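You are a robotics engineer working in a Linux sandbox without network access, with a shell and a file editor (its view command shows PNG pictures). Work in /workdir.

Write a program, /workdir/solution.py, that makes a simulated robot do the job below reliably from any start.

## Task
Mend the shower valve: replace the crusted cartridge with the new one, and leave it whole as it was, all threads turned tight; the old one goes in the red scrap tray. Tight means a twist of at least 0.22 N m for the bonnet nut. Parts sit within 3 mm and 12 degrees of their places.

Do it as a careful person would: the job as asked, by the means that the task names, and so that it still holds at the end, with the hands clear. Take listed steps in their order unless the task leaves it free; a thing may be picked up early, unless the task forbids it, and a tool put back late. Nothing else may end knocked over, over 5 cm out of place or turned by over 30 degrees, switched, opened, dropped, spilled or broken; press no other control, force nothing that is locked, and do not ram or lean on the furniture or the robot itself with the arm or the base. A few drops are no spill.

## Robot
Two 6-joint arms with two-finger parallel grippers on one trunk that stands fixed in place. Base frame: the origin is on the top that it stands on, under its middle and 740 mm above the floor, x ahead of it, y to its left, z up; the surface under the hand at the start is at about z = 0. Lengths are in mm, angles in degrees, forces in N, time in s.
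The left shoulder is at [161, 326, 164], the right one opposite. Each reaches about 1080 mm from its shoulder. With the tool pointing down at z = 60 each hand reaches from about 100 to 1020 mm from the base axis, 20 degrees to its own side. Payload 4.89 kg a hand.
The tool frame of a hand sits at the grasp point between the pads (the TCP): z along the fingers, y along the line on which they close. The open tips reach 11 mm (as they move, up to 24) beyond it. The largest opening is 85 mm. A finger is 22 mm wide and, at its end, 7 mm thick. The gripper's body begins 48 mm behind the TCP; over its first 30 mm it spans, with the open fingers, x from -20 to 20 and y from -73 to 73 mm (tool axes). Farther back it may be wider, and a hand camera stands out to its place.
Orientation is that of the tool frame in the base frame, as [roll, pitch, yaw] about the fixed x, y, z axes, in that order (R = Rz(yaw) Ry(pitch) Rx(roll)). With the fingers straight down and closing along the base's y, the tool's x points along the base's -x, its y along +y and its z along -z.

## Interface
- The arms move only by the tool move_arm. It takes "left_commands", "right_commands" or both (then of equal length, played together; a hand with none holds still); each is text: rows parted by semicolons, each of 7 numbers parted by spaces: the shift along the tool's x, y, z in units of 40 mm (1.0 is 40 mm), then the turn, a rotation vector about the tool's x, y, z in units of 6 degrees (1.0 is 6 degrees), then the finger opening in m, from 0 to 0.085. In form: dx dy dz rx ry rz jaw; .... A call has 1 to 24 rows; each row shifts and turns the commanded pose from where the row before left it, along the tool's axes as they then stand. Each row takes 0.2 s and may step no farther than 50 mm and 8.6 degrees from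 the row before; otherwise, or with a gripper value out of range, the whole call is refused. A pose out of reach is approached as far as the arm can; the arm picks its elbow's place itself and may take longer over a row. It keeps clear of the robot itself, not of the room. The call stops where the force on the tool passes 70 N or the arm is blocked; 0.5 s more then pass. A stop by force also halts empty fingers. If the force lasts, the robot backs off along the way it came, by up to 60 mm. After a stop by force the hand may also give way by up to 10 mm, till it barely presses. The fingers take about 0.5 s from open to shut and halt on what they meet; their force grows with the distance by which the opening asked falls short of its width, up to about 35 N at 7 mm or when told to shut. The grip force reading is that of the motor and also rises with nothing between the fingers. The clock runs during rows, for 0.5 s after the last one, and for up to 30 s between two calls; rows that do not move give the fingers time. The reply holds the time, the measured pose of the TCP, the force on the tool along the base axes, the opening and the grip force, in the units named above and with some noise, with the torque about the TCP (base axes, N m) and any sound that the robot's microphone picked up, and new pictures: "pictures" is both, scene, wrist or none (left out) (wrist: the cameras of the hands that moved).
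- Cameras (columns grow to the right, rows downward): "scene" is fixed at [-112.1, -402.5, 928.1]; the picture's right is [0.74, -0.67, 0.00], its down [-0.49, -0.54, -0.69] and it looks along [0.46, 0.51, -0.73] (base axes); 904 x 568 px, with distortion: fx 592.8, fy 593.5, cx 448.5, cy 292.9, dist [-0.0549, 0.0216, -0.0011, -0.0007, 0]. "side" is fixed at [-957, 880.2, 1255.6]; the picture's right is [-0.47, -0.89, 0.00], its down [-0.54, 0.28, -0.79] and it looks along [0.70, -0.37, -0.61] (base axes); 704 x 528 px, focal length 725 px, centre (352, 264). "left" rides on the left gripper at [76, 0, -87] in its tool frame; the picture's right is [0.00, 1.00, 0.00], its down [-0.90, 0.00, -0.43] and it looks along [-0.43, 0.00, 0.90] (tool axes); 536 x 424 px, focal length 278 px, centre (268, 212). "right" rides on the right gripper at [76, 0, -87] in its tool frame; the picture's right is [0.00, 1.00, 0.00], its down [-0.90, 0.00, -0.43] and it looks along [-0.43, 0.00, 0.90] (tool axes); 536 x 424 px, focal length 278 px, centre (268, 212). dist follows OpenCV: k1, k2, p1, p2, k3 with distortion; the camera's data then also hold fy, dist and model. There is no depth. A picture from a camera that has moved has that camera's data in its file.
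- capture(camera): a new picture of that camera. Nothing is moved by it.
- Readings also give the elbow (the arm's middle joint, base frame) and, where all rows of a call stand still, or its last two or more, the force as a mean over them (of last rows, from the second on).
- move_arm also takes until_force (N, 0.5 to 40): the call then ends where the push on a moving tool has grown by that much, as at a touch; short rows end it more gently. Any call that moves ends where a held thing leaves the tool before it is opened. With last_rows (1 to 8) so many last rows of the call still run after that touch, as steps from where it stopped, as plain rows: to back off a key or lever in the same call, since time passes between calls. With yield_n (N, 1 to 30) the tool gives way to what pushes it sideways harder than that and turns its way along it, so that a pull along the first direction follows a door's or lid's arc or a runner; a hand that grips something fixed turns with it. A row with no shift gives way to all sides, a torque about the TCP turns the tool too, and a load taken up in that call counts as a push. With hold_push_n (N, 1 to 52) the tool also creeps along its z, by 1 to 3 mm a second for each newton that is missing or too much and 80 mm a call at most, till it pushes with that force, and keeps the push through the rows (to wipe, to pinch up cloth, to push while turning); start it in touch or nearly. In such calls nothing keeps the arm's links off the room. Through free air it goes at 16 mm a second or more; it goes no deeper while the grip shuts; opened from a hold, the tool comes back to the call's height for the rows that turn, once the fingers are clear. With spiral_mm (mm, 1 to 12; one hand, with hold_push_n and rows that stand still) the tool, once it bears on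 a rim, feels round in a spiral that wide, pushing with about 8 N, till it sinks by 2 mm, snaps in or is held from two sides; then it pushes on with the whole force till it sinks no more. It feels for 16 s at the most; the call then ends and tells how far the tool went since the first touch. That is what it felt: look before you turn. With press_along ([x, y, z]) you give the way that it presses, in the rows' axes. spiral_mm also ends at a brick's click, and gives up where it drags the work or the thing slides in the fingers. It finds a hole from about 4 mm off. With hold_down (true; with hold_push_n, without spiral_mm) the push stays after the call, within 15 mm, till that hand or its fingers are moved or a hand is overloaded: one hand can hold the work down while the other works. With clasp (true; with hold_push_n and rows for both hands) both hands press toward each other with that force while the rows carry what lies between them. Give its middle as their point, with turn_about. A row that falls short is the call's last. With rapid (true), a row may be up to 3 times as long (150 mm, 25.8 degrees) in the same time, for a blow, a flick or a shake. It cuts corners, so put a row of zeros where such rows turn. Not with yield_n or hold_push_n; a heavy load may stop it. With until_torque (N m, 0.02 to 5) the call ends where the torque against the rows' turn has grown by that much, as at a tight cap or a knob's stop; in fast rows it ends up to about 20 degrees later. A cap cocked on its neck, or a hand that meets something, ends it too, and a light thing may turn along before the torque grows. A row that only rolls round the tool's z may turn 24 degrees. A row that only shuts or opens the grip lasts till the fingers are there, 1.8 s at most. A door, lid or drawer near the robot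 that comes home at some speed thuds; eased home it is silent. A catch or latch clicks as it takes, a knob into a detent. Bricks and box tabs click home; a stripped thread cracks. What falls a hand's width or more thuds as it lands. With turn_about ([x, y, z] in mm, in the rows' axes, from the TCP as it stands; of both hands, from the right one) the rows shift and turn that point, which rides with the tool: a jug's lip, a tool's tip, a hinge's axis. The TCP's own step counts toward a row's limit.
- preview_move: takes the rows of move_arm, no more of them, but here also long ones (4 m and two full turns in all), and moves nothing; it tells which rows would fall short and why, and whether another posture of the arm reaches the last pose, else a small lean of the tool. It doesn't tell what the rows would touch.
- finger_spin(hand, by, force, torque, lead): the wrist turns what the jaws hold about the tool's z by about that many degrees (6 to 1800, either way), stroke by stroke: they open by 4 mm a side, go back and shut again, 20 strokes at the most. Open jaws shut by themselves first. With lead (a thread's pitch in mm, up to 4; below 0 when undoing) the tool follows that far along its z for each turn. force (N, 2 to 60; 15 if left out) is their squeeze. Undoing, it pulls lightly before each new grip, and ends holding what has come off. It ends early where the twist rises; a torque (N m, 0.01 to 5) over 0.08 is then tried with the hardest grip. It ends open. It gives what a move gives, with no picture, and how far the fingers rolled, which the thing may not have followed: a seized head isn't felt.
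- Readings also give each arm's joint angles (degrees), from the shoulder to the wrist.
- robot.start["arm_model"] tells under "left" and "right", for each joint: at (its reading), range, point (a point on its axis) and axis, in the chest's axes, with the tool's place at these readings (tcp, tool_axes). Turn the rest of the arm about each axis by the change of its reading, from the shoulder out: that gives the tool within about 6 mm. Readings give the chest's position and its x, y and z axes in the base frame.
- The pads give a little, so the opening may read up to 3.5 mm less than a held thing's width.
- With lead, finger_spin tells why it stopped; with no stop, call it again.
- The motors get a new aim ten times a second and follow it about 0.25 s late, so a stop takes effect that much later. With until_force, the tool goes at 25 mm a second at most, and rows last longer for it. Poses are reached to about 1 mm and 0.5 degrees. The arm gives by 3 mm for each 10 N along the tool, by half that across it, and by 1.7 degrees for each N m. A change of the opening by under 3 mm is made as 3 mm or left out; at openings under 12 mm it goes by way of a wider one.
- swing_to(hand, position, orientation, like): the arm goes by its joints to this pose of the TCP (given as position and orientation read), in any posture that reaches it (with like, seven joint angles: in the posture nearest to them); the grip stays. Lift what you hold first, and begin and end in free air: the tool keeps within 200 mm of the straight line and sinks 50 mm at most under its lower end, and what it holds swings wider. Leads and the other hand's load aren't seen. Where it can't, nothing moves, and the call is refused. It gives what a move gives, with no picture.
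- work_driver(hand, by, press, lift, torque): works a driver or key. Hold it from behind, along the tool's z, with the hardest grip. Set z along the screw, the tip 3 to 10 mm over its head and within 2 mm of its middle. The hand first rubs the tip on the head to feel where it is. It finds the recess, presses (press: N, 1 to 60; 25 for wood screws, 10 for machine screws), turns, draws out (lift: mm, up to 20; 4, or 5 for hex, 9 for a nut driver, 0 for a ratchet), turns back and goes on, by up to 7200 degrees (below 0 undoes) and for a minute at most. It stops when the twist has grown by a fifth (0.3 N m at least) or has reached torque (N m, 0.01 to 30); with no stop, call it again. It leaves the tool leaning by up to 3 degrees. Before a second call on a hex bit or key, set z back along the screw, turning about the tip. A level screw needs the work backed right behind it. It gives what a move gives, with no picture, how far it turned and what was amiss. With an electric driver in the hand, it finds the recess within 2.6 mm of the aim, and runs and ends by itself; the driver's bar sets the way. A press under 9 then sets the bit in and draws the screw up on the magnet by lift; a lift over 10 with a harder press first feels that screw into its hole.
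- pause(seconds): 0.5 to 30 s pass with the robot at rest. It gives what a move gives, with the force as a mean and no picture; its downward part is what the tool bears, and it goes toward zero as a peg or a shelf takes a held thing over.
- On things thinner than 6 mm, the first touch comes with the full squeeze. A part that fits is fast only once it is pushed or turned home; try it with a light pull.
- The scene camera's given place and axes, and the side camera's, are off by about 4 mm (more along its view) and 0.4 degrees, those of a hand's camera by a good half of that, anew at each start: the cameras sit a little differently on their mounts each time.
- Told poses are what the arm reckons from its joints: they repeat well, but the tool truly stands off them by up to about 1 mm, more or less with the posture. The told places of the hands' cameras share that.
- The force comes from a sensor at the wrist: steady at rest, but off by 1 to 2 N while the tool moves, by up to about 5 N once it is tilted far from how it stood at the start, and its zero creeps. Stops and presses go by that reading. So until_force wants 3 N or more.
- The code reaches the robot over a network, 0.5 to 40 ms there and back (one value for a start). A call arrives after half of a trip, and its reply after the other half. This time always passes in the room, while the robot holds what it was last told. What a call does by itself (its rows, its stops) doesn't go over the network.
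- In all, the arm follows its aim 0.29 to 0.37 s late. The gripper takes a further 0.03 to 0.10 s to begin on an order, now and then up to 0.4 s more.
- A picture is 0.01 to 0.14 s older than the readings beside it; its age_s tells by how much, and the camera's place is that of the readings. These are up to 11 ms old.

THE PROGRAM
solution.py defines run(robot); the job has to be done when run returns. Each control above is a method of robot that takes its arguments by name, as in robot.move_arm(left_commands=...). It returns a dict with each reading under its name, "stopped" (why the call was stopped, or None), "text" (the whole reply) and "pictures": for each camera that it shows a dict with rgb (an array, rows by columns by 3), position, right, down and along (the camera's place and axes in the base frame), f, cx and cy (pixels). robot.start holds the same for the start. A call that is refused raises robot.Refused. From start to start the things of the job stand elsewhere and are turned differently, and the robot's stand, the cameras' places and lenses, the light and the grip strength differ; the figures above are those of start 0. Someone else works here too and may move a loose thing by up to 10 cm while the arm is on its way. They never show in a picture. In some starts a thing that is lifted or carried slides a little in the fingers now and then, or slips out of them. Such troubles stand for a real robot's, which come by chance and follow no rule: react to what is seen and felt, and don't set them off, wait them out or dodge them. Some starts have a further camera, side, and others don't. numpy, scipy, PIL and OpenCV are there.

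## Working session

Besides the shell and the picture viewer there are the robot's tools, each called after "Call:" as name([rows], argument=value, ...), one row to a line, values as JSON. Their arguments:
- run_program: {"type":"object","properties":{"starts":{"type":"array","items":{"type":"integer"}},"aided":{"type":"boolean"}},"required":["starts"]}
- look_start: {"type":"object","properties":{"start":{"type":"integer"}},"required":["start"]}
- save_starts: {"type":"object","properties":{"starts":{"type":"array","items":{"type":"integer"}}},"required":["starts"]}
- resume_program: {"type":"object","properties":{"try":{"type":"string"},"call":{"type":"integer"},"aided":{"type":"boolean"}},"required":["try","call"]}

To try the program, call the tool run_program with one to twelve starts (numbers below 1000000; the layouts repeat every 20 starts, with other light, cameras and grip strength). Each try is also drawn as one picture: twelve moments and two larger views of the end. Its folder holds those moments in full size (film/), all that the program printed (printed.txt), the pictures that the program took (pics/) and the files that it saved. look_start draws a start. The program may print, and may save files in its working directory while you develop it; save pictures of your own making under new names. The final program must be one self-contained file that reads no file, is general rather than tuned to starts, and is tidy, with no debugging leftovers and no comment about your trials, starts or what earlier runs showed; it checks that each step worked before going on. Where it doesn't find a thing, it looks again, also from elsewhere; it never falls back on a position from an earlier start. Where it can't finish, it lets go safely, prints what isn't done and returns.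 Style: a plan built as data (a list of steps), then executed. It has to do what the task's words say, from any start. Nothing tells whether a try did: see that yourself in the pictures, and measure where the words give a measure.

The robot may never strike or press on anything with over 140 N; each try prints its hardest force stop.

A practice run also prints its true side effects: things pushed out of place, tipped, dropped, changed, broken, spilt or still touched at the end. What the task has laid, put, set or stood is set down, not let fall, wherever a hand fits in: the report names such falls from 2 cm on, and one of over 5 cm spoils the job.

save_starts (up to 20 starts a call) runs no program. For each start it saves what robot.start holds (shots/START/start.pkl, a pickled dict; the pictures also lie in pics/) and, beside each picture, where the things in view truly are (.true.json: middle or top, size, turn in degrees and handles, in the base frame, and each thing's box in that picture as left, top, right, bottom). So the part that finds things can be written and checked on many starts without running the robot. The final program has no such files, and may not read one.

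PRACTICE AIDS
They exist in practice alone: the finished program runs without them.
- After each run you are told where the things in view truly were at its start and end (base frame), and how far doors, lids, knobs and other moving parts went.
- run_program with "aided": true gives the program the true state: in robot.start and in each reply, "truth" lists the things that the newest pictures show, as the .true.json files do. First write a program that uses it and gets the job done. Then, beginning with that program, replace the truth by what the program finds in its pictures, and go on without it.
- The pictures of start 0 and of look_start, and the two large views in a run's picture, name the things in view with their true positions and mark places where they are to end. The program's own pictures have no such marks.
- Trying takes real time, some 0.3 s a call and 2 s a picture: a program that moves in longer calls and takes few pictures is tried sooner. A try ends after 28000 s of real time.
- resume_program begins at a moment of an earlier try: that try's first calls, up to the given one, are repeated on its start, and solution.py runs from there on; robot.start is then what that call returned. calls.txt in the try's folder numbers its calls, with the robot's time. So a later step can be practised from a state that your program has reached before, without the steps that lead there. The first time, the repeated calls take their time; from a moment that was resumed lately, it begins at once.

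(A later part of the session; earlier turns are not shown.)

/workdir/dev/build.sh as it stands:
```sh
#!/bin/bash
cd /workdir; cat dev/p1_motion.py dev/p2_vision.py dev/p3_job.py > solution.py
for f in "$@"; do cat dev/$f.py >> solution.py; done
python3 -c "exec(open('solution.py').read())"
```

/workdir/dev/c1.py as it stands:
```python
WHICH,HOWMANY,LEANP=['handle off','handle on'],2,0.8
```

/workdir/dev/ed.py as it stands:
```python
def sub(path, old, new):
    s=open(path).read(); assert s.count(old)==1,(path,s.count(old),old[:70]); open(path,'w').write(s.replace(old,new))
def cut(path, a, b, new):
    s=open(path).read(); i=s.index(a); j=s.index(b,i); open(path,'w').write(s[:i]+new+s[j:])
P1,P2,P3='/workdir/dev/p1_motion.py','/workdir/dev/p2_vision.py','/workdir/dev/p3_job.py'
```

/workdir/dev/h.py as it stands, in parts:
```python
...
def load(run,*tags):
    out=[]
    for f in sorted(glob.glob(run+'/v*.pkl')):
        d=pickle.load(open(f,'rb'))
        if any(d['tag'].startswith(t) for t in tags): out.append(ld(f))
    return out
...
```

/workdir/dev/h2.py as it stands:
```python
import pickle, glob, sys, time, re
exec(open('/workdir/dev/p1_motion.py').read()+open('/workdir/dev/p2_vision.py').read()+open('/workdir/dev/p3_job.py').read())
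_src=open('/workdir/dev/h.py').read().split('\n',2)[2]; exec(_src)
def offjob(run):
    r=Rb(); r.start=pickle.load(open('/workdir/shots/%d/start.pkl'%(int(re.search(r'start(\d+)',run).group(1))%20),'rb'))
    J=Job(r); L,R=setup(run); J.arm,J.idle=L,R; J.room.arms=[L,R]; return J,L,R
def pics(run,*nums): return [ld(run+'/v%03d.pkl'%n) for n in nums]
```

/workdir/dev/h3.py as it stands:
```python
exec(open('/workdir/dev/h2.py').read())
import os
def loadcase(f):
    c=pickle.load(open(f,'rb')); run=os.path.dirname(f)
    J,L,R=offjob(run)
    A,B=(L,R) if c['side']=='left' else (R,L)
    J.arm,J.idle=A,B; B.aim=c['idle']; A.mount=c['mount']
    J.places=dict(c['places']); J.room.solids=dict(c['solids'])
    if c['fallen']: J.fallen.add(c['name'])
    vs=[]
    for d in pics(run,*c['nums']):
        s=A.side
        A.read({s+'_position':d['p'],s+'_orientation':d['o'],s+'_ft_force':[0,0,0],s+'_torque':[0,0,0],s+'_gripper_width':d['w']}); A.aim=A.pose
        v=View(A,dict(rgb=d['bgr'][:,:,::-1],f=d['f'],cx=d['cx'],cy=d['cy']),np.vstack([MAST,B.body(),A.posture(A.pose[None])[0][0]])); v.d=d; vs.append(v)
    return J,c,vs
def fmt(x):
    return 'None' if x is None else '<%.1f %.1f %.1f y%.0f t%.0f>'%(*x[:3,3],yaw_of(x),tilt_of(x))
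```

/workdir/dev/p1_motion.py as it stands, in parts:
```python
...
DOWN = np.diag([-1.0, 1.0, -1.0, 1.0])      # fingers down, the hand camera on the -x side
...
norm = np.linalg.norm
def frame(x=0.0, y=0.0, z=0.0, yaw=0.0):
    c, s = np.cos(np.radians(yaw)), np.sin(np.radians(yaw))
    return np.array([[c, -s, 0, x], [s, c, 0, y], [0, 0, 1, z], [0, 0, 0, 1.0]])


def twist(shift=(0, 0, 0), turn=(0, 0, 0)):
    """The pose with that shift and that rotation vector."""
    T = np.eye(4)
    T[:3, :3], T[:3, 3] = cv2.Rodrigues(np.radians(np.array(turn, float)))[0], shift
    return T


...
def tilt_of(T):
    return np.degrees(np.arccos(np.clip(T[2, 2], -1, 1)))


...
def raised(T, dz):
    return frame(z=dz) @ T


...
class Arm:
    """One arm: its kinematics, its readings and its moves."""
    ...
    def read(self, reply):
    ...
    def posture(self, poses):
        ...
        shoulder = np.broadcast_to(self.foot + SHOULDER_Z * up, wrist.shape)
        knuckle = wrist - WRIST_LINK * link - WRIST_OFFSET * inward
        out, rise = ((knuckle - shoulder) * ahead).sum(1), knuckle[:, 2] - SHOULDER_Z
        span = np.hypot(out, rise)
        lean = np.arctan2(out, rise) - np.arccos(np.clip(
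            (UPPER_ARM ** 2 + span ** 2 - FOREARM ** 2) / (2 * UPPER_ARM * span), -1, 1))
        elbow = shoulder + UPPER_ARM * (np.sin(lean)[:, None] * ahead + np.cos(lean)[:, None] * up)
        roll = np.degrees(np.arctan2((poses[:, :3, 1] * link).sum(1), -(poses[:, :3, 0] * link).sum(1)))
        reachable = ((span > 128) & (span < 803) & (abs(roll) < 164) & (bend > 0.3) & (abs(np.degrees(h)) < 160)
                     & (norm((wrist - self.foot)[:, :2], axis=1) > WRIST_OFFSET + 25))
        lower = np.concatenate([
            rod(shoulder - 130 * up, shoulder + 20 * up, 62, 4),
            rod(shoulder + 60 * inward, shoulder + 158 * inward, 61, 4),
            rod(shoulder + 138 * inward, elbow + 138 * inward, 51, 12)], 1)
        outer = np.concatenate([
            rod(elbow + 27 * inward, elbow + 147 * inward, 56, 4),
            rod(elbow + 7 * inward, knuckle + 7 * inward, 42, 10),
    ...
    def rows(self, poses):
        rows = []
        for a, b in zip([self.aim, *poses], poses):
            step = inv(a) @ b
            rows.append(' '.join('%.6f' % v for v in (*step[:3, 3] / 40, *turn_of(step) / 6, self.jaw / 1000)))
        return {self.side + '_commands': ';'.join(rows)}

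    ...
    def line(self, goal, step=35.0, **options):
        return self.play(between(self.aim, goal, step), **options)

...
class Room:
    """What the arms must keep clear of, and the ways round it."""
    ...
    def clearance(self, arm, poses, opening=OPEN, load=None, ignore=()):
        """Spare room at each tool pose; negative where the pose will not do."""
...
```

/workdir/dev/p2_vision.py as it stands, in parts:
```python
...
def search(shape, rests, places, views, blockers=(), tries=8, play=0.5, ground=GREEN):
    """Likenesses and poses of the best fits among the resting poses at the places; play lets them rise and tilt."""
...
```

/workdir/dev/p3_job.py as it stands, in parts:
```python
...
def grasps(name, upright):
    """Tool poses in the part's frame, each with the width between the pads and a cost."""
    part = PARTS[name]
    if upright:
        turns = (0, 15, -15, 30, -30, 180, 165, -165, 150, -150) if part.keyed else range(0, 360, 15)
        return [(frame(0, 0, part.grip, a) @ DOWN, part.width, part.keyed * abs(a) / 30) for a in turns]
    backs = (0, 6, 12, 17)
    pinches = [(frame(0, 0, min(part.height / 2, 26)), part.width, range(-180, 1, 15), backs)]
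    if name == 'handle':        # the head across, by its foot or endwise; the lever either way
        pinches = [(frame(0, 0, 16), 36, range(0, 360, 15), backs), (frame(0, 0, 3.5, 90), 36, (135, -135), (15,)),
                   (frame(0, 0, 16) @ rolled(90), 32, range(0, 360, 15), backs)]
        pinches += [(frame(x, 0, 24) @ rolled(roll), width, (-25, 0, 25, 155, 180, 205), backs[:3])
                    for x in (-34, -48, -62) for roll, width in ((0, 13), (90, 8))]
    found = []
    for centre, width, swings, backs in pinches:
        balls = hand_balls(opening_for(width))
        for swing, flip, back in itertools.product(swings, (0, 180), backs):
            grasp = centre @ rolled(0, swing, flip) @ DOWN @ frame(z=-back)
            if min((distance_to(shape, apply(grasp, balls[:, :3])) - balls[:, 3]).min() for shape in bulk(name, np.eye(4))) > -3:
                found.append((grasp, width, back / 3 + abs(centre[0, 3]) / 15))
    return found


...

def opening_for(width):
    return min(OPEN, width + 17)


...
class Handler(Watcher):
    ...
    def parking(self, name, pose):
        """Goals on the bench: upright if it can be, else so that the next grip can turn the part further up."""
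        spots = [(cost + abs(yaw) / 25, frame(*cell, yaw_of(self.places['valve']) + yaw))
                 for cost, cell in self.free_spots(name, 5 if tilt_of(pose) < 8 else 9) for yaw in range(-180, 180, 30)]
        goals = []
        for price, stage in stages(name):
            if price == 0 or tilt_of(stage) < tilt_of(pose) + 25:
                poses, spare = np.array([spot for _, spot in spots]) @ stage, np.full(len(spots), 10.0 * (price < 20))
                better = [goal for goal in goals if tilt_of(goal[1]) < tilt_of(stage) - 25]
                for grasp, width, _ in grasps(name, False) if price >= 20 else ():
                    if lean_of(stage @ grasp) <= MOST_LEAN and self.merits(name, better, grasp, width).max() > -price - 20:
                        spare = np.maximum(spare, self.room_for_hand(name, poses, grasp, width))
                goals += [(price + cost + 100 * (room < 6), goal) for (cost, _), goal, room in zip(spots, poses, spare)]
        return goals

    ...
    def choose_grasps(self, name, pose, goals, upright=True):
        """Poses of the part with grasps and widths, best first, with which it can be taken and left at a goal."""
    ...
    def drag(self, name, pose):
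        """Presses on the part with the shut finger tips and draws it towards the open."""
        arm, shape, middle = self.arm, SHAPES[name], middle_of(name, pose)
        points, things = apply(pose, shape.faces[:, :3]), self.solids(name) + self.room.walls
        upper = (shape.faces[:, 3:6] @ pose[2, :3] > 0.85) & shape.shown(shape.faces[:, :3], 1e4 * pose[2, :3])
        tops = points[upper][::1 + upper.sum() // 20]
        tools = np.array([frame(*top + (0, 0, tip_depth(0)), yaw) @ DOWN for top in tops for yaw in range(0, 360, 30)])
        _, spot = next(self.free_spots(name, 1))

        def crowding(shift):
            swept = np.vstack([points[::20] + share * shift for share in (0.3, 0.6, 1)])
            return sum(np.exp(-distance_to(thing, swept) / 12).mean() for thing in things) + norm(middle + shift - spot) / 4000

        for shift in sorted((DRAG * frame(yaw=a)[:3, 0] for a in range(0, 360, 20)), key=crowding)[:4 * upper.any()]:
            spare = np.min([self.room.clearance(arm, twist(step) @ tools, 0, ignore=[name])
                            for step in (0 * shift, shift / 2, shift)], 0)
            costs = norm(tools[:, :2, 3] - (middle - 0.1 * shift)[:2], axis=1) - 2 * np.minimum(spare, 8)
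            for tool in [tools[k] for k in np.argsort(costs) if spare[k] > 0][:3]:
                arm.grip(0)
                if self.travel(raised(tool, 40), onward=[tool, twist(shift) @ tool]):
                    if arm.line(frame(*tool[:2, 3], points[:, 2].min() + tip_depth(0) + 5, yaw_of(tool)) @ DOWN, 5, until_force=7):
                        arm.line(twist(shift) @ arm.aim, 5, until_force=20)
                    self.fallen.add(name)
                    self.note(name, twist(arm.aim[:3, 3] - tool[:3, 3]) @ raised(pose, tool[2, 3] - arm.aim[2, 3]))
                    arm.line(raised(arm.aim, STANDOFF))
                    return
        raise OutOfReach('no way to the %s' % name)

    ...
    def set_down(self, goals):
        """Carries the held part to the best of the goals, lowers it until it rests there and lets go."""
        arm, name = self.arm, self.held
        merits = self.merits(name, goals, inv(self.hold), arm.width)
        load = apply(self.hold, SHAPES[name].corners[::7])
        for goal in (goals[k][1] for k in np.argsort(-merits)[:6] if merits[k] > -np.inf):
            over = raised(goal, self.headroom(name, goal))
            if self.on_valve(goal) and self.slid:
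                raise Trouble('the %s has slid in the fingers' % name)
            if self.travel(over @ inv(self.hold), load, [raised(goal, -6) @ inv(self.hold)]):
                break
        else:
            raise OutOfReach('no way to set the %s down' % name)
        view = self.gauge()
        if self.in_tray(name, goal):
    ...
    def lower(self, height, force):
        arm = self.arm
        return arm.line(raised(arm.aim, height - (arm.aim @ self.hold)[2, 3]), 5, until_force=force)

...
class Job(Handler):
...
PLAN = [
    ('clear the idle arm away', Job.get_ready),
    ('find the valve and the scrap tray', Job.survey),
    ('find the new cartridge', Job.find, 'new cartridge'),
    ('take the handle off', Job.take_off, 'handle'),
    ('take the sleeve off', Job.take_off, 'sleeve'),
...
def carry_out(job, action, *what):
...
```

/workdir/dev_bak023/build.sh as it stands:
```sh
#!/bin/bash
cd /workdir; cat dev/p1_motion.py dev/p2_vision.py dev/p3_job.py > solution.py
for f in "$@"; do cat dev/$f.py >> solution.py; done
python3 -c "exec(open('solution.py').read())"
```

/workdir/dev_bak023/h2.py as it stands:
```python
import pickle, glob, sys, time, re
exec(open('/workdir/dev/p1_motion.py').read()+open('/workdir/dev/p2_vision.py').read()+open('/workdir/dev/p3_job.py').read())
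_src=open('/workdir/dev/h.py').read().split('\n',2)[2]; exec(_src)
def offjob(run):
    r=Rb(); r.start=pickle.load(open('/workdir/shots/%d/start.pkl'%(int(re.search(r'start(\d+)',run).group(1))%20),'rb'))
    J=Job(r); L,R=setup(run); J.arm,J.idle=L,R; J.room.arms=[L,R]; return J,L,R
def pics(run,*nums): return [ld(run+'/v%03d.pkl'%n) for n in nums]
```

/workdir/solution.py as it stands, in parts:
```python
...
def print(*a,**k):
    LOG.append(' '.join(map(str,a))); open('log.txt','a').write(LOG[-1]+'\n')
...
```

```bash
cd /workdir && cut -c1-190 runs/034_start9/log.txt | sed -n '/CHAOS drop handle off/,/take the sleeve off/p' | grep -v "recognise" | head -50
```

```text
  CHAOS drop handle off <340.5 -189.7 153.2 y2 t27>
  trouble: the held thing left the tool
    let_go() -> None  [c84 v20 0.0s] 
    locate(handle) -> <370.5 -287.4 18.1 y-160 t90>  [c96 v24 54.0s] mid [ 395.42 -306.88   13.35] TRUE [396.0, -307.0, 13.0] y-158.0 t90
    choose_grasps(handle, <370.5 -287.4 18.1 y-160 t90>, [540], False) -> [8]  [c96 v24 1.6s] tool <386.1 -283.7 30.0 y-69 t10> w32
    lower(12.00, 5) -> True  [c112 v28 0.0s] at <355.3 -311.6 18.2 y89 t90> F [0.2 0.2 1. ]
    locate(handle) -> <355.4 -311.9 17.2 y86 t89>  [c121 v31 0.2s] mid [ 328.5  -328.56   12.81] TRUE [327.0, -328.0, 13.0] y90.0 t90
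    choose_grasps(handle, <355.4 -311.9 17.2 y86 t89>, [540], False) -> [16]  [c121 v31 3.1s] tool <356.7 -327.7 29.4 y1 t5> w32
    lower(12.00, 5) -> True  [c137 v35 0.0s] at <354.7 -311.6 17.6 y89 t90> F [ 0.3  0.3 -0.2]
    locate(handle) -> <354.9 -311.7 17.2 y82 t89>  [c146 v38 0.2s] mid [ 327.79 -328.     12.82] TRUE [326.0, -327.0, 13.0] y90.0 t90
    choose_grasps(handle, <354.9 -311.7 17.2 y82 t89>, [540], False) -> [16]  [c146 v38 3.0s] tool <355.9 -327.4 29.6 y-0 t5> w32
    lower(12.00, 5) -> True  [c162 v42 0.0s] at <354.8 -311.8 21.7 y91 t90> F [ 0.8 -0.2 -1.5]
      held 0.91 0.97 moved [0.45 0.78 0.73] tilt 0.6 w 32.0 v43 <355.0 -311.8 21.9 y91 t90>
    locate(handle) -> <356.4 -312.3 17.7 y72 t87>  [c171 v45 0.2s] mid [ 328.87 -327.99   13.62] TRUE [326.0, -328.0, 13.0] y90.0 t90
    choose_grasps(handle, <356.4 -312.3 17.7 y72 t87>, [540], False) -> [16]  [c171 v45 3.3s] tool <356.9 -327.7 30.4 y-2 t6> w32
    lower(12.00, 5) -> True  [c187 v49 0.0s] at <355.1 -311.6 18.2 y90 t90> F [0.8 0.3 0.9]
    locate(handle) -> <354.4 -312.3 17.6 y76 t88>  [c196 v52 0.2s] mid [ 326.92 -328.24   13.64] TRUE [324.0, -328.0, 13.0] y90.0 t90
    choose_grasps(handle, <354.4 -312.3 17.6 y76 t88>, [540], False) -> [16]  [c196 v52 3.1s] tool <355.2 -327.9 30.2 y-1 t6> w32
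    lower(12.00, 5) -> True  [c212 v56 0.0s] at <355.0 -311.7 17.8 y91 t90> F [0.7 0.1 0.7]
      held 0.90 0.97 moved [ 1.99  1.02 -1.06] tilt 0.5 w 32.0 v57 <355.0 -311.7 17.8 y91 t90>
    locate(handle) -> <354.6 -312.1 16.9 y78 t88>  [c221 v59 0.2s] mid [ 327.42 -328.39   12.84] TRUE [325.0, -328.0, 13.0] y90.0 t90
    choose_grasps(handle, <354.6 -312.1 16.9 y78 t88>, [540], False) -> [16]  [c221 v59 3.1s] tool <355.7 -327.6 29.4 y-0 t6> w32
    lower(12.00, 5) -> True  [c237 v63 0.0s] at <354.9 -311.3 17.5 y90 t90> F [ 0.4  0.6 -0.9]
    locate(handle) -> <355.9 -312.1 18.1 y72 t87>  [c246 v66 0.2s] mid [ 328.29 -327.71   13.9 ] TRUE [325.0, -327.0, 13.0] y90.0 t90
    choose_grasps(handle, <355.9 -312.1 18.1 y72 t87>, [540], False) -> [16]  [c246 v66 2.8s] tool <356.3 -327.4 30.9 y-2 t5> w32
    lower(12.00, 5) -> True  [c262 v70 0.0s] at <355.5 -311.6 18.4 y90 t90> F [ 0.7 -0.1  0.5]
    locate(handle) -> <354.3 -312.1 16.5 y74 t88>  [c271 v73 0.2s] mid [ 326.84 -327.94   12.77] TRUE [324.0, -327.0, 13.0] y89.0 t90
    choose_grasps(handle, <354.3 -312.1 16.5 y74 t88>, [540], False) -> [16]  [c271 v73 3.0s] tool <355.2 -327.6 29.1 y-1 t6> w32
    lower(12.00, 5) -> True  [c287 v77 0.0s] at <355.8 -311.9 17.0 y89 t90> F [ 0.6  0.2 -1.1]
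    locate(handle) -> <354.4 -311.9 16.6 y81 t88>  [c296 v80 0.2s] mid [ 327.25 -328.2    12.26] TRUE [326.0, -327.0, 13.0] y90.0 t90
    choose_grasps(handle, <354.4 -311.9 16.6 y81 t88>, [540], False) -> [16]  [c296 v80 2.9s] tool <355.4 -327.6 29.0 y-0 t5> w32
    lower(12.00, 5) -> True  [c312 v84 0.0s] at <355.2 -311.6 17.2 y91 t90> F [1.  0.2 0.7]
    locate(handle) -> <356.9 -312.0 18.0 y76 t88>  [c321 v87 0.2s] mid [ 329.36 -327.79   13.9 ] TRUE [326.0, -328.0, 13.0] y90.0 t90
    choose_grasps(handle, <356.9 -312.0 18.0 y76 t88>, [540], False) -> [16]  [c321 v87 2.7s] tool <357.5 -327.5 30.6 y-1 t6> w32
    lower(12.00, 5) -> True  [c337 v91 0.0s] at <355.5 -311.3 18.1 y90 t90> F [0.8 0.6 0.5]
    locate(handle) -> <355.3 -312.0 17.3 y76 t88>  [c346 v94 0.2s] mid [ 327.58 -327.49   13.34] TRUE [325.0, -327.0, 13.0] y89.0 t90
    choose_grasps(handle, <355.3 -312.0 17.3 y76 t88>, [540], False) -> [16]  [c346 v94 2.8s] tool <355.9 -327.6 29.8 y-2 t6> w32
    lower(12.00, 5) -> True  [c362 v98 0.0s] at <354.8 -311.9 18.1 y90 t90> F [ 0.5  0.4 -1. ]
    locate(handle) -> <355.0 -312.6 17.8 y76 t88>  [c371 v101 0.2s] mid [ 327.49 -328.44   13.75] TRUE [324.0, -328.0, 13.0] y90.0 t90
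    choose_grasps(handle, <355.0 -312.6 17.8 y76 t88>, [540], False) -> [16]  [c371 v101 2.9s] tool <355.7 -328.1 30.3 y-1 t6> w32
    lower(12.00, 5) -> True  [c387 v105 0.0s] at <355.3 -312.1 18.1 y90 t90> F [ 0.4  0.6 -0.6]
    locate(handle) -> <355.2 -312.9 17.0 y74 t87>  [c396 v108 0.2s] mid [ 327.78 -328.9    13.17] TRUE [325.0, -329.0, 13.0] y90.0 t90
    choose_grasps(handle, <355.2 -312.9 17.0 y74 t87>, [540], False) -> [16]  [c396 v108 3.0s] tool <356.0 -328.4 29.7 y-1 t6> w32
    lower(12.00, 5) -> True  [c412 v112 0.0s] at <354.9 -311.8 24.4 y91 t90> F [ 0.5  0.2 -0.8]
    locate(handle) -> <352.7 -312.5 17.1 y75 t87>  [c421 v115 0.2s] mid [ 325.42 -328.77   13.2 ] TRUE [322.0, -329.0, 13.0] y91.0 t90
    choose_grasps(handle, <352.7 -312.5 17.1 y75 t87>, [540], False) -> [16]  [c421 v115 3.0s] tool <353.6 -328.0 29.8 y-0 t6> w32
    lower(12.00, 5) -> True  [c437 v119 0.0s] at <355.7 -312.0 17.4 y91 t90> F [1.1 0.2 0.3]
    locate(handle) -> <355.6 -312.3 17.3 y76 t88>  [c446 v122 0.2s] mid [ 328.11 -328.1    13.36] TRUE [325.0, -328.0, 13.0] y90.0 t90
    choose_grasps(handle, <355.6 -312.3 17.3 y76 t88>, [540], False) -> [16]  [c446 v122 2.8s] tool <356.4 -327.9 29.8 y-1 t6> w32
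    lower(12.00, 5) -> True  [c462 v126 0.0s] at <355.4 -311.9 17.5 y92 t90> F [ 0.5  0.4 -0.8]
```

```bash
cd /workdir && grep -A14 "no way to set the old" runs/034_start8/log.txt | cut -c1-190; awk '$1>=250 && $1<=368 {c[$4]++} END {for(k in c) print k,c[k]}' runs/034_start8/calls.txt; grep -h "travel False" runs/03[01]_*/log.txt | cut -c1-120 | head -20; cut -c1-190 runs/034_start9/log.txt | sed -n '/CHAOS drop handle on/,$p' | head -20
```

```text
  trouble: no way to set the old cartridge down
    lower(-6.00, 5) -> True  [c363 v49 0.0s] at <146.1 192.0 0.2 y0 t0> F [ 0.7 -0.2  1.6]
    let_go() -> None  [c366 v50 0.7s] 
    change_arms() -> None  [c368 v50 0.0s] 
    calibrate() -> [4]  [c381 v54 0.6s] <309.9 140.0 0.0 y-0 t0> mount [-1.37 -0.54  1.79]
    recognise(tray, [253.64 417.71  -0.  ], [2]) -> (0.82, <254.2 417.7 -4.2 y172 t0>)  [c387 v56 0.4s] v56
    locate(tray) -> <253.7 417.4 0.0 y172 t0>  [c387 v56 0.7s] mid [253.68 417.38  15.  ] TRUE [254.0, 418.0, 4.0] y-8.0 tNone
    recognise(old cartridge, [145.75 192.     0.  ], [2]) -> (0.79, <146.6 191.9 -0.1 y-0 t1>)  [c393 v58 11.1s] v58
    locate(old cartridge) -> <146.4 191.7 -0.0 y-0 t0>  [c393 v58 11.3s] mid [144.66 191.68  41.2 ] TRUE [144.0, 192.0, 41.0] y0.0 t0
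    choose_grasps(old cartridge, <146.4 191.7 -0.0 y-0 t0>, [180]) -> [10]  [c393 v58 1.6s] tool <146.4 191.7 56.0 y-0 t0> w35
    lower(-2.00, 5) -> True  [c409 v62 0.0s] at <254.0 417.2 4.2 y-69 t0> F [0.1 1.  1. ]
    recognise(tray, [253.68 417.38   0.  ], [2]) -> (0.83, <254.7 418.2 -1.7 y171 t1>)  [c419 v65 0.4s] v65
    locate(tray) -> <253.9 417.8 0.0 y172 t0>  [c419 v65 0.7s] mid [253.9  417.77  15.  ] TRUE [254.0, 418.0, 4.0] y-8.0 tNone
    recognise(old cartridge, [253.68 417.38   4.  ], [2]) -> (0.77, <253.8 417.0 4.2 y-68 t0>)  [c425 v67 10.4s] v67
    locate(old cartridge) -> <253.8 417.0 4.2 y-68 t0>  [c425 v67 10.6s] mid [253.34 418.73  45.43] TRUE [253.0, 419.0, 45.0] y-69.0 t0
preview_move 101
move_arm 18
      travel False <309.9 90.3 140.0 y-0 t0> -> <244.8 341.3 79.2 y156 t0> 1.1s
      travel False <309.9 90.3 140.0 y-0 t0> -> <244.8 341.5 79.2 y-114 t0> 1.0s
      travel False <244.9 350.1 110.1 y-120 t0> -> <244.7 350.7 110.0 y150 t0> 0.5s
      travel False <309.6 39.4 160.7 y120 t0> -> <128.0 192.2 47.2 y90 t0> 1.0s
      travel False <309.6 39.4 160.7 y120 t0> -> <128.1 192.2 47.2 y60 t0> 0.9s
      travel False <309.6 39.4 160.7 y120 t0> -> <127.9 192.2 47.2 y120 t0> 0.9s
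      travel False <309.6 39.4 138.0 y-150 t0> -> <258.4 349.6 77.2 y88 t0> 1.3s
      travel False <309.6 39.4 138.0 y-150 t0> -> <258.4 349.6 77.2 y-122 t0> 1.1s
      travel False <309.6 39.4 138.0 y-150 t0> -> <258.4 349.6 77.2 y-92 t0> 1.0s
      travel False <309.6 39.4 138.0 y-150 t0> -> <258.4 349.6 77.2 y178 t0> 1.8s
      travel False <309.6 39.4 138.0 y-150 t0> -> <258.4 349.6 77.2 y118 t0> 1.4s
      travel False <309.6 39.4 138.0 y-150 t0> -> <258.4 349.6 77.2 y148 t0> 1.6s
      travel False <349.8 400.1 380.4 y-90 t0> -> <156.3 -326.9 127.4 y-90 t0> 0.2s
  CHAOS drop handle on <325.8 -78.7 135.8 y1 t0>
  trouble: the held thing left the tool
    let_go() -> None  [c900 v213 0.0s] 
    recognise(handle, [325.85 -78.5    0.  ], [2]) -> (0.90, <356.9 -30.3 13.3 y2 t0>)  [c907 v215 5.6s] v215
    recognise(handle, [356.92 -30.33  13.3 ], [2]) -> (0.90, <357.6 -30.3 12.8 y4 t0>)  [c913 v217 5.9s] v217
    locate(handle) -> <357.6 -30.3 12.8 y4 t0>  [c913 v217 12.0s] mid [330.09 -32.11  28.98] TRUE [329.0, -32.0, 29.0] y3.0 t2
    choose_grasps(handle, <357.6 -30.3 12.8 y4 t0>, [1]) -> [2]  [c913 v217 0.1s] tool <357.5 -30.4 40.8 y34 t0> w36
      held 0.86 0.95 moved [-1.18  0.44  0.19] tilt 0.8 w 35.6 v220 <357.5 -30.2 66.1 y4 t0>
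      held 0.88 0.94 moved [-0.36  0.64 -0.91] tilt 1.5 w 35.6 v221 <309.9 -110.0 135.5 y0 t0>
    lower(92.50, 10) -> True  [c929 v221 0.0s] at <310.7 -109.2 98.4 y0 t0> F [1.1 0.1 0.4]
    recognise(handle, [ 310.25 -109.56   97.5 ], [2]) -> (0.90, <310.1 -108.7 99.2 y-1 t2>)  [c937 v223 0.1s] v223
    locate(handle) -> <310.3 -109.6 97.5 y-1 t0>  [c937 v223 0.3s] mid [ 282.76 -109.28  113.8 ] TRUE [282.0, -109.0, 113.0] y-1.0 t2
    choose_grasps(handle, <310.3 -109.6 97.5 y-1 t0>, [1]) -> [10]  [c937 v223 0.1s] tool <310.3 -109.6 125.5 y-1 t0> w36
    press(handle, <310.3 -109.6 97.5 y-1 t0>) -> 97.60  [c942 v223 0.1s] TRUE [281.0, -109.0, 114.0] y-1.0 t0
take the hands clear
the valve is mended
calls 944 time 1683.0 cpu 425
```

```bash
cd /workdir && cat dev/p1_motion.py > solution.py && cat >> solution.py <<'EOF'
def run(robot):
    arm=Arm(robot,'left'); other=Arm(robot,'right'); room=Room([arm,other])
    arm.line(frame(380,420,300)@DOWN); seen=set()
    for yaw in (0,150):
      for z in (25,55,80,120,200,300):
        row=[]
        for r in range(260,150,-10):
            g=frame(60+r,420,z,yaw)@DOWN
            t=robot.preview_move(**arm.rows([g]))['text']; ok='fall short' not in t
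            mine=room.clearance(arm,[g])[0]
            row.append('%d%s%d'%(r,'+' if ok else '-',max(mine,-99)) )
            if not ok:
                k=t[:200]
                if len(seen)<3 and k[:60] not in seen: seen.add(k[:60]); print(t[:420])
                break
        print(yaw,z,row[-2:])
EOF
```

```text
(no output)
```

Call:
run_program(starts=[8], aided=true)

```text
start 8: the program ran to its end; ended at 4 s after 79 calls; force stops 0; side effects: none; picture: runs/035_start8/film.png
truly, at the start (base frame, mm): new cartridge middle [280.0, -104.0, 41.0], turned -131.0 degrees; lever handle middle [282.0, 140.0, 113.0], turned -90.0 degrees; trim sleeve middle [310.0, 140.0, 72.0], turned -90.0 degrees; red scrap tray top [254.0, 418.0, 4.0], turned -98.0 degrees; scrap tray middle [254.0, 418.0, 15.0], turned -98.0 degrees; green coil middle [510.0, 680.0, 14.0], turned -173.0 degrees; leaflet middle [586.0, 234.0, 133.0], turned -106.0 degrees
truly, at the end (base frame, mm): new cartridge middle [280.0, -104.0, 41.0], turned -131.0 degrees; lever handle middle [282.0, 140.0, 113.0], turned -90.0 degrees; trim sleeve middle [310.0, 140.0, 72.0], turned -90.0 degrees; red scrap tray top [254.0, 418.0, 4.0], turned -98.0 degrees; scrap tray middle [254.0, 418.0, 15.0], turned -98.0 degrees; leaflet middle [586.0, 234.0, 133.0], turned -106.0 degrees; green coil middle [510.0, 680.0, 14.0], turned -173.0 degrees
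left hand would fall short: row 1 (row 1: the arm would meet the robot's body; short by 10.0 mm and 0.0 degrees; no clear posture reaches the last pose from here; it does with the tool turned by [-15.0, 0.0, 0.0] degrees about the base axes)
0 25 ['250+25', '240-17']
0 55 ['220+9', '210--1']
0 80 ['200+-12', '190--22']
0 120 ['200+-9', '190--27']
0 200 ['210+3', '200--11']
0 300 ['200+-2', '190--16']
150 25 ['250+25', '240-17']
150 55 ['220+27', '210-22']
150 80 ['210+16', '200--1']
150 120 ['210+9', '200--9']
150 200 ['210+3', '200--11']
150 300 ['200+-2', '190--16']
```

```bash
cd /workdir && cat > /tmp/e.py <<'EOF'
exec(open('/workdir/dev/ed.py').read())
sub(P1,"(span > 128)","(span > 153)")
sub(P3,"(-25, 0, 25, 155, 180, 205), backs[:3])","(-25, 0, 25, 155, 180, 205), backs)")
sub(P3,'''                goals += [(price + cost + 100 * (room < 6), goal) for (cost, _), goal, room in zip(spots, poses, spare)]
''','''                idle = price > 0 and tilt_of(stage) > tilt_of(pose) - 25
                goals += [(price + cost + 100 * (room < 6) + 60 * idle, goal) for (cost, _), goal, room in zip(spots, poses, spare)]
''')
sub(P3,'''        for goal in (goals[k][1] for k in np.argsort(-merits)[:6] if merits[k] > -np.inf):
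''','''        for goal in itertools.islice(varied([goal for _, goal in goals], merits), 6):
''')
sub(P3,'''def opening_for(width):''','''def varied(poses, merits):
    """The feasible poses, best first; after each, those at the same place rank lower."""
    poses, merits = np.array(poses), np.array(merits)
    while merits.max() > -np.inf:
        k = merits.argmax()
        yield poses[k]
        merits[norm(poses[:, :3, 3] - poses[k, :3, 3], axis=1) < 15] -= 2
        merits[k] = -np.inf


def opening_for(width):''')
EOF
python3 /tmp/e.py && dev/build.sh spy log chaos c1 && cat > /tmp/t.py <<'EOF'
exec(open('/workdir/dev/h3.py').read())
def loadpark(f):
    c=pickle.load(open(f,'rb')); J,L,R=offjob(os.path.dirname(f))
    A,B=(L,R) if c['side']=='left' else (R,L); J.arm,J.idle=A,B; A.aim=c['aim']; B.aim=c['idle']
    J.places=c['places']; J.room.solids=c['solids']; J.room.walls=c['walls']; J.bench=c['bench']; return J,c
for f in ['031_start8/park022','031_start9/park022','034_start9/park024','034_start9/park031','034_start8/park110','034_start8/park117','031_start10/park111']:
    J,c=loadpark('/workdir/runs/%s.pkl'%f); n,p=c['name'],c['pose']; t=time.time()
    goals=J.parking(n,p); ch=J.choose_grasps(n,p,goals,False)
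    if ch:
        s,g,w=ch[0]; m=J.merits(n,goals,g,w); print(f,fmt(p),len(ch),'tool',fmt(s@g@DOWN),'w',w,'->',fmt(goals[m.argmax()][1]),'%.0f %.1fs'%(m.max(),time.time()-t))
    else: print(f,fmt(p),'none')
EOF
python3 /tmp/t.py; sed -n '/^def loadpark/,/return J,c/p' /tmp/t.py >> dev/h3.py
```

```text
031_start8/park022 <371.6 -49.7 17.9 y106 t90> 16 tool <343.8 -83.4 28.9 y-163 t10> w 8 -> <451.5 368.2 9.0 y0 t30> -19 17.8s
031_start9/park022 <368.2 -175.1 12.6 y13 t0> none
034_start9/park024 <370.5 -287.4 18.1 y-160 t90> 12 tool <405.9 -312.9 29.0 y-69 t10> w 8 -> <427.9 97.3 9.0 y-30 t30> -20 16.3s
034_start9/park031 <355.4 -311.9 17.2 y86 t89> 23 tool <319.3 -336.2 28.6 y1 t10> w 8 -> <427.5 112.2 9.0 y0 t30> -19 18.9s
034_start8/park110 <272.2 -208.8 30.5 y141 t177> 24 tool <279.2 -200.5 37.2 y51 t47> w 36 -> <419.1 -96.3 18.0 y-90 t90> -58 18.1s
034_start8/park117 <339.7 -114.8 17.5 y-92 t90> 36 tool <304.6 -89.0 28.5 y-3 t10> w 8 -> <419.5 -88.2 9.0 y-0 t30> -18 20.9s
031_start10/park111 <239.4 387.5 32.3 y-81 t179> none
```

```bash
cd /workdir && cat > dev/mkres.py <<'EOF'
# usage: mkres.py RUN PARKN STEP  -> dev/res.py : goes on from a parking() moment (resume at the call logged there)
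import sys,pickle,base64,zlib,re,glob
run,n,step=sys.argv[1],int(sys.argv[2]),int(sys.argv[3])
c=pickle.load(open('/workdir/runs/%s/park%03d.pkl'%(run,n),'rb'))
k=[f for f in sorted(glob.glob('/workdir/runs/%s/case*.pkl'%run)) if int(f[-7:-4])<=n][-1]
c['mount']=pickle.load(open(k,'rb'))['mount']
s=pickle.load(open('/workdir/shots/%d/start.pkl'%(int(re.search(r'start(\d+)',run).group(1))%20),'rb'))
for p in s['pictures'].values(): p['rgb']=p['rgb'][:2,:2]
s.pop('truth',None); c['start']=s; c['step']=step
open('/workdir/dev/res.py','w').write('''
import base64,zlib
RES=pickle.loads(zlib.decompress(base64.b64decode(%r)))
def _run(robot):
    now=robot.start; robot.start=RES['start']; job=Job(robot)
    if RES['side']!=job.arm.side: job.arm,job.idle=job.idle,job.arm
    r=robot.pause(seconds=.5)
    for a in job.room.arms: a.read(r); a.aim=a.pose.copy()
    job.arm.mount=RES['mount']; job.places=RES['places']; job.room.solids=RES['solids']; job.room.walls=RES['walls']; job.bench=RES['bench']; job.fallen.add(RES['name'])
    print('resumed',fmt(job.arm.pose@DOWN),fmt(RES['aim']@DOWN))
    for label,*step in PLAN[RES['step']:RES['step']+1]:
        print(label,carry_out(job,*step))
'''%base64.b64encode(zlib.compress(pickle.dumps(c))))
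EOF
python3 dev/mkres.py 031_start9 22 3 && dev/build.sh spy log res
```

```text
(no output)
```

Call:
resume_program(try="031_start9", call=88, aided=true)

```text
start 9: the program ran to its end; ended at 355 s after 128 calls; force stops 0; side effects: none; picture: runs/036_start9/film.png
truly, at the start (base frame, mm): new cartridge middle [157.0, -318.0, 41.0], turned -45.0 degrees; lever handle middle [282.0, -110.0, 113.0], turned -90.0 degrees; trim sleeve middle [310.0, -110.0, 72.0], turned -90.0 degrees; red scrap tray top [201.0, 170.0, 4.0], turned -78.0 degrees; leaflet middle [554.0, -196.0, 133.0], turned -100.0 degrees
truly, at the end (base frame, mm): new cartridge middle [157.0, -318.0, 41.0], turned -45.0 degrees; lever handle middle [314.0, -269.0, 16.0], turned -89.0 degrees; trim sleeve middle [310.0, -110.0, 72.0], turned -90.0 degrees; crusted cartridge middle [308.0, -110.0, 77.0], turned -90.0 degrees; red scrap tray top [201.0, 170.0, 4.0], turned -78.0 degrees; leaflet middle [554.0, -196.0, 133.0], turned -100.0 degrees
take the handle off True | calls 128 time 355.3 cpu 34 | troubles 4
```

```bash
cd /workdir && cut -c1-190 runs/036_start9/log.txt | head -40
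```

```text
resumed <339.0 -189.9 109.9 y60 t0> <339.4 -189.9 110.0 y60 t0>
    recognise(handle, [ 368.16 -175.09   12.62], [2]) -> (0.92, <367.0 -174.7 13.0 y14 t2>)  [c7 v2 0.0s] v2
    locate(handle) -> <367.0 -174.7 13.0 y14 t2>  [c7 v2 0.3s] mid [ 340.91 -181.63   30.15] TRUE [340.0, -182.0, 29.0] y14.0 t2
    choose_grasps(handle, <367.0 -174.7 13.0 y14 t2>, [60]) -> [0]  [c7 v2 0.0s] []
    choose_grasps(handle, <367.0 -174.7 13.0 y14 t2>, [60], False) -> [0]  [c7 v2 0.5s] []
  trouble: no way to the handle
    let_go() -> None  [c9 v2 0.0s] 
    change_arms() -> None  [c11 v2 0.0s] 
    calibrate() -> [3]  [c20 v5 0.6s] <309.1 -110.6 0.0 y-0 t0> mount [ 1.94  1.01 -2.36]
    recognise(handle, [ 367.01 -174.73   13.03], [2]) -> (0.88, <366.1 -174.8 12.8 y14 t2>)  [c27 v7 0.0s] v7
    locate(handle) -> <366.1 -174.8 12.8 y14 t2>  [c27 v7 0.4s] mid [ 339.93 -181.85   29.82] TRUE [340.0, -182.0, 29.0] y14.0 t2
    choose_grasps(handle, <366.1 -174.8 12.8 y14 t2>, [60]) -> [0]  [c27 v7 0.0s] []
    choose_grasps(handle, <366.1 -174.8 12.8 y14 t2>, [60], False) -> [0]  [c27 v7 0.5s] []
    drag(handle, <366.1 -174.8 12.8 y14 t2>) -> None  [c35 v7 0.4s] <408.5 -190.0 12.8 y14 t2> F [-0.5 -0.4 -0.4]
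    recognise(handle, [ 408.45 -189.99   12.8 ], [2]) -> (0.95, <366.7 -175.6 12.5 y14 t1>)  [c41 v9 7.8s] v9
    locate(handle) -> <366.7 -175.6 12.5 y14 t1>  [c41 v9 8.1s] mid [ 340.21 -182.27   29.17] TRUE [341.0, -182.0, 29.0] y14.0 t2
    choose_grasps(handle, <366.7 -175.6 12.5 y14 t1>, [60]) -> [0]  [c41 v9 0.0s] []
    choose_grasps(handle, <366.7 -175.6 12.5 y14 t1>, [60], False) -> [0]  [c41 v9 0.5s] []
  trouble: no way to the handle
    let_go() -> None  [c43 v9 0.0s] 
    change_arms() -> None  [c45 v9 0.0s] 
    calibrate() -> [3]  [c54 v12 0.5s] <310.4 -109.8 0.0 y-0 t0> mount [0.33 1.43 0.27]
    recognise(handle, [ 366.69 -175.65   12.53], [2]) -> (0.87, <367.8 -174.7 13.0 y14 t2>)  [c60 v14 0.0s] v14
    locate(handle) -> <367.8 -174.7 13.0 y14 t2>  [c60 v14 0.3s] mid [ 341.56 -181.79   29.83] TRUE [341.0, -182.0, 29.0] y14.0 t2
    choose_grasps(handle, <367.8 -174.7 13.0 y14 t2>, [60]) -> [0]  [c60 v14 0.0s] []
    choose_grasps(handle, <367.8 -174.7 13.0 y14 t2>, [60], False) -> [0]  [c60 v14 0.5s] []
    drag(handle, <367.8 -174.7 13.0 y14 t2>) -> None  [c67 v14 0.3s] <410.1 -190.1 13.0 y14 t2> F [ 0.3  0.2 -0.4]
    recognise(handle, [ 410.1  -190.05   13.04], [2]) -> (0.92, <368.6 -175.2 12.6 y14 t0>)  [c73 v16 7.8s] v16
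    locate(handle) -> <368.6 -175.2 12.6 y14 t0>  [c73 v16 8.0s] mid [ 342.07 -181.99   29.03] TRUE [341.0, -182.0, 29.0] y14.0 t2
    choose_grasps(handle, <368.6 -175.2 12.6 y14 t0>, [60]) -> [0]  [c73 v16 0.0s] []
    choose_grasps(handle, <368.6 -175.2 12.6 y14 t0>, [60], False) -> [0]  [c73 v16 0.5s] []
  trouble: no way to the handle
    let_go() -> None  [c75 v16 0.0s] 
    change_arms() -> None  [c77 v16 0.0s] 
    calibrate() -> [3]  [c86 v19 0.5s] <309.1 -110.3 0.0 y-0 t0> mount [ 1.95  1.21 -2.27]
    recognise(handle, [ 368.63 -175.17   12.6 ], [2]) -> (0.87, <367.3 -175.5 12.9 y14 t1>)  [c93 v21 0.0s] v21
    locate(handle) -> <367.3 -175.5 12.9 y14 t1>  [c93 v21 0.3s] mid [ 341.05 -182.37   29.82] TRUE [341.0, -182.0, 29.0] y14.0 t2
    choose_grasps(handle, <367.3 -175.5 12.9 y14 t1>, [60]) -> [0]  [c93 v21 0.0s] []
    choose_grasps(handle, <367.3 -175.5 12.9 y14 t1>, [60], False) -> [0]  [c93 v21 0.5s] []
    drag(handle, <367.3 -175.5 12.9 y14 t1>) -> None  [c100 v21 0.3s] <409.6 -190.9 12.9 y14 t1> F [-0.7  0.2 -0.3]
```

```bash
cd /workdir && cut -c1-190 runs/036_start9/log.txt | sed -n '41,60p' | grep -v recognise; cat > /tmp/e.py <<'EOF'
exec(open('/workdir/dev/ed.py').read())
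sub(P3,'''                        arm.line(twist(shift) @ arm.aim, 5, until_force=20)
''','''                        arm.line(raised(arm.aim, -3))
                        arm.line(twist(shift) @ arm.aim, 5, until_force=20)
''')
EOF
python3 /tmp/e.py; cat >> dev/log.py <<'EOF'
_line=Arm.line
def line(self,goal,step=35.0,**o):
    r=_line(self,goal,step,**o)
    if sys._getframe(1).f_code.co_name=='drag': print('      drag line',r,fmt(self.pose@DOWN),fmt(goal@DOWN),self.force,self.width)
    return r
Arm.line=line
EOF
dev/build.sh spy log res
```

```text
    locate(handle) -> <372.1 -174.2 12.9 y15 t1>  [c106 v23 8.0s] mid [ 345.69 -181.25   29.47] TRUE [346.0, -181.0, 29.0] y15.0 t1
    choose_grasps(handle, <372.1 -174.2 12.9 y15 t1>, [60]) -> [2]  [c106 v23 0.1s] tool <372.4 -174.1 40.9 y-15 t1> w36
  trouble: stopped in row 8 (right hand): the held thing left the tool; the commanded pose is now the measured one
    let_go() -> None  [c122 v26 0.0s] 
    locate(handle) -> <340.9 -267.7 0.0 y2 t0>  [c128 v28 1.9s] mid [ 313.44 -268.62   16.3 ] TRUE [314.0, -269.0, 16.0] y1.0 t0
take the handle off True
calls 128 time 355.3 cpu 34
```

Call:
resume_program(try="031_start9", call=88, aided=true)

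```text
start 9: the program ran to its end; ended at 241 s after 66 calls; force stops 0; side effects: none; picture: runs/037_start9/film.png
truly, at the start (base frame, mm): new cartridge middle [157.0, -318.0, 41.0], turned -45.0 degrees; lever handle middle [282.0, -110.0, 113.0], turned -90.0 degrees; trim sleeve middle [310.0, -110.0, 72.0], turned -90.0 degrees; red scrap tray top [201.0, 170.0, 4.0], turned -78.0 degrees; leaflet middle [554.0, -196.0, 133.0], turned -100.0 degrees
truly, at the end (base frame, mm): new cartridge middle [157.0, -318.0, 41.0], turned -45.0 degrees; lever handle middle [329.0, -328.0, 16.0], turned -90.0 degrees; bonnet nut middle [310.0, -110.0, 71.0], turned -90.0 degrees; trim sleeve middle [310.0, -110.0, 72.0], turned -90.0 degrees; crusted cartridge middle [308.0, -110.0, 77.0], turned -90.0 degrees; red scrap tray top [201.0, 170.0, 4.0], turned -78.0 degrees; leaflet middle [554.0, -196.0, 133.0], turned -100.0 degrees
take the handle off True | calls 66 time 240.6 cpu 13 | troubles 1
```

```bash
cd /workdir && cut -c1-190 runs/037_start9/log.txt | grep -v "recognise\|calibrate\|let_go\|-> \[0\]" | head -40
```

```text
resumed <339.0 -189.9 109.9 y60 t0> <339.4 -189.9 110.0 y60 t0>
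    locate(handle) -> <367.1 -174.9 13.0 y14 t2>  [c7 v2 0.3s] mid [ 340.97 -181.65   30.11] TRUE [340.0, -182.0, 29.0] y14.0 t2
  trouble: no way to the handle
    change_arms() -> None  [c11 v2 0.0s] 
    locate(handle) -> <366.1 -174.6 13.1 y14 t3>  [c27 v7 0.4s] mid [ 340.05 -181.89   30.17] TRUE [340.0, -182.0, 29.0] y14.0 t2
      drag line True <334.6 -181.5 65.9 y30 t0> <334.0 -181.7 41.4 y30 t0> [-0.4  0.1  0.9] 0.0
      drag line False <334.7 -181.5 65.8 y30 t0> <334.1 -181.8 62.9 y30 t0> [-2.2 -0.5  9.1] 0.0
      drag line False <376.8 -196.5 64.3 y30 t0> <376.4 -197.2 62.9 y30 t0> [-2.8  0.6  3.9] 0.0
      drag line False <376.4 -196.9 133.0 y30 t0> <376.4 -197.2 132.9 y30 t0> [-1.   0.7 -0.5] 0.0
    drag(handle, <366.1 -174.6 13.1 y14 t3>) -> None  [c35 v7 0.4s] <408.5 -190.0 13.1 y14 t3> F [-1.   0.7 -0.5]
    locate(handle) -> <403.5 -186.8 12.1 y14 t0>  [c41 v9 8.3s] mid [ 376.83 -193.67   28.33] TRUE [377.0, -193.0, 28.0] y14.0 t0
    choose_grasps(handle, <403.5 -186.8 12.1 y14 t0>, [60]) -> [7]  [c41 v9 0.4s] tool <403.4 -186.8 40.1 y14 t0> w36
    lower(-6.00, 5) -> True  [c57 v13 0.0s] at <356.1 -328.4 0.2 y0 t0> F [-0.3 -0.3  1.5]
    locate(handle) -> <356.0 -328.1 0.0 y0 t0>  [c66 v16 0.3s] mid [ 328.48 -328.16   16.3 ] TRUE [329.0, -328.0, 16.0] y0.0 t0
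take the handle off True
calls 66 time 240.6 cpu 13
```

```bash
cd /workdir && echo "WHICH,HOWMANY,LEANP=ALL,3,0.35" > dev/c1.py && dev/build.sh spy log chaos c1; mkdir -p dev_bak037 && cp dev/*.py dev_bak037/; du -sh runs; df -h /workdir | tail -1
```

```text
4.1G	runs
/dev/vda        252G  5.6G   76G   7% /
```

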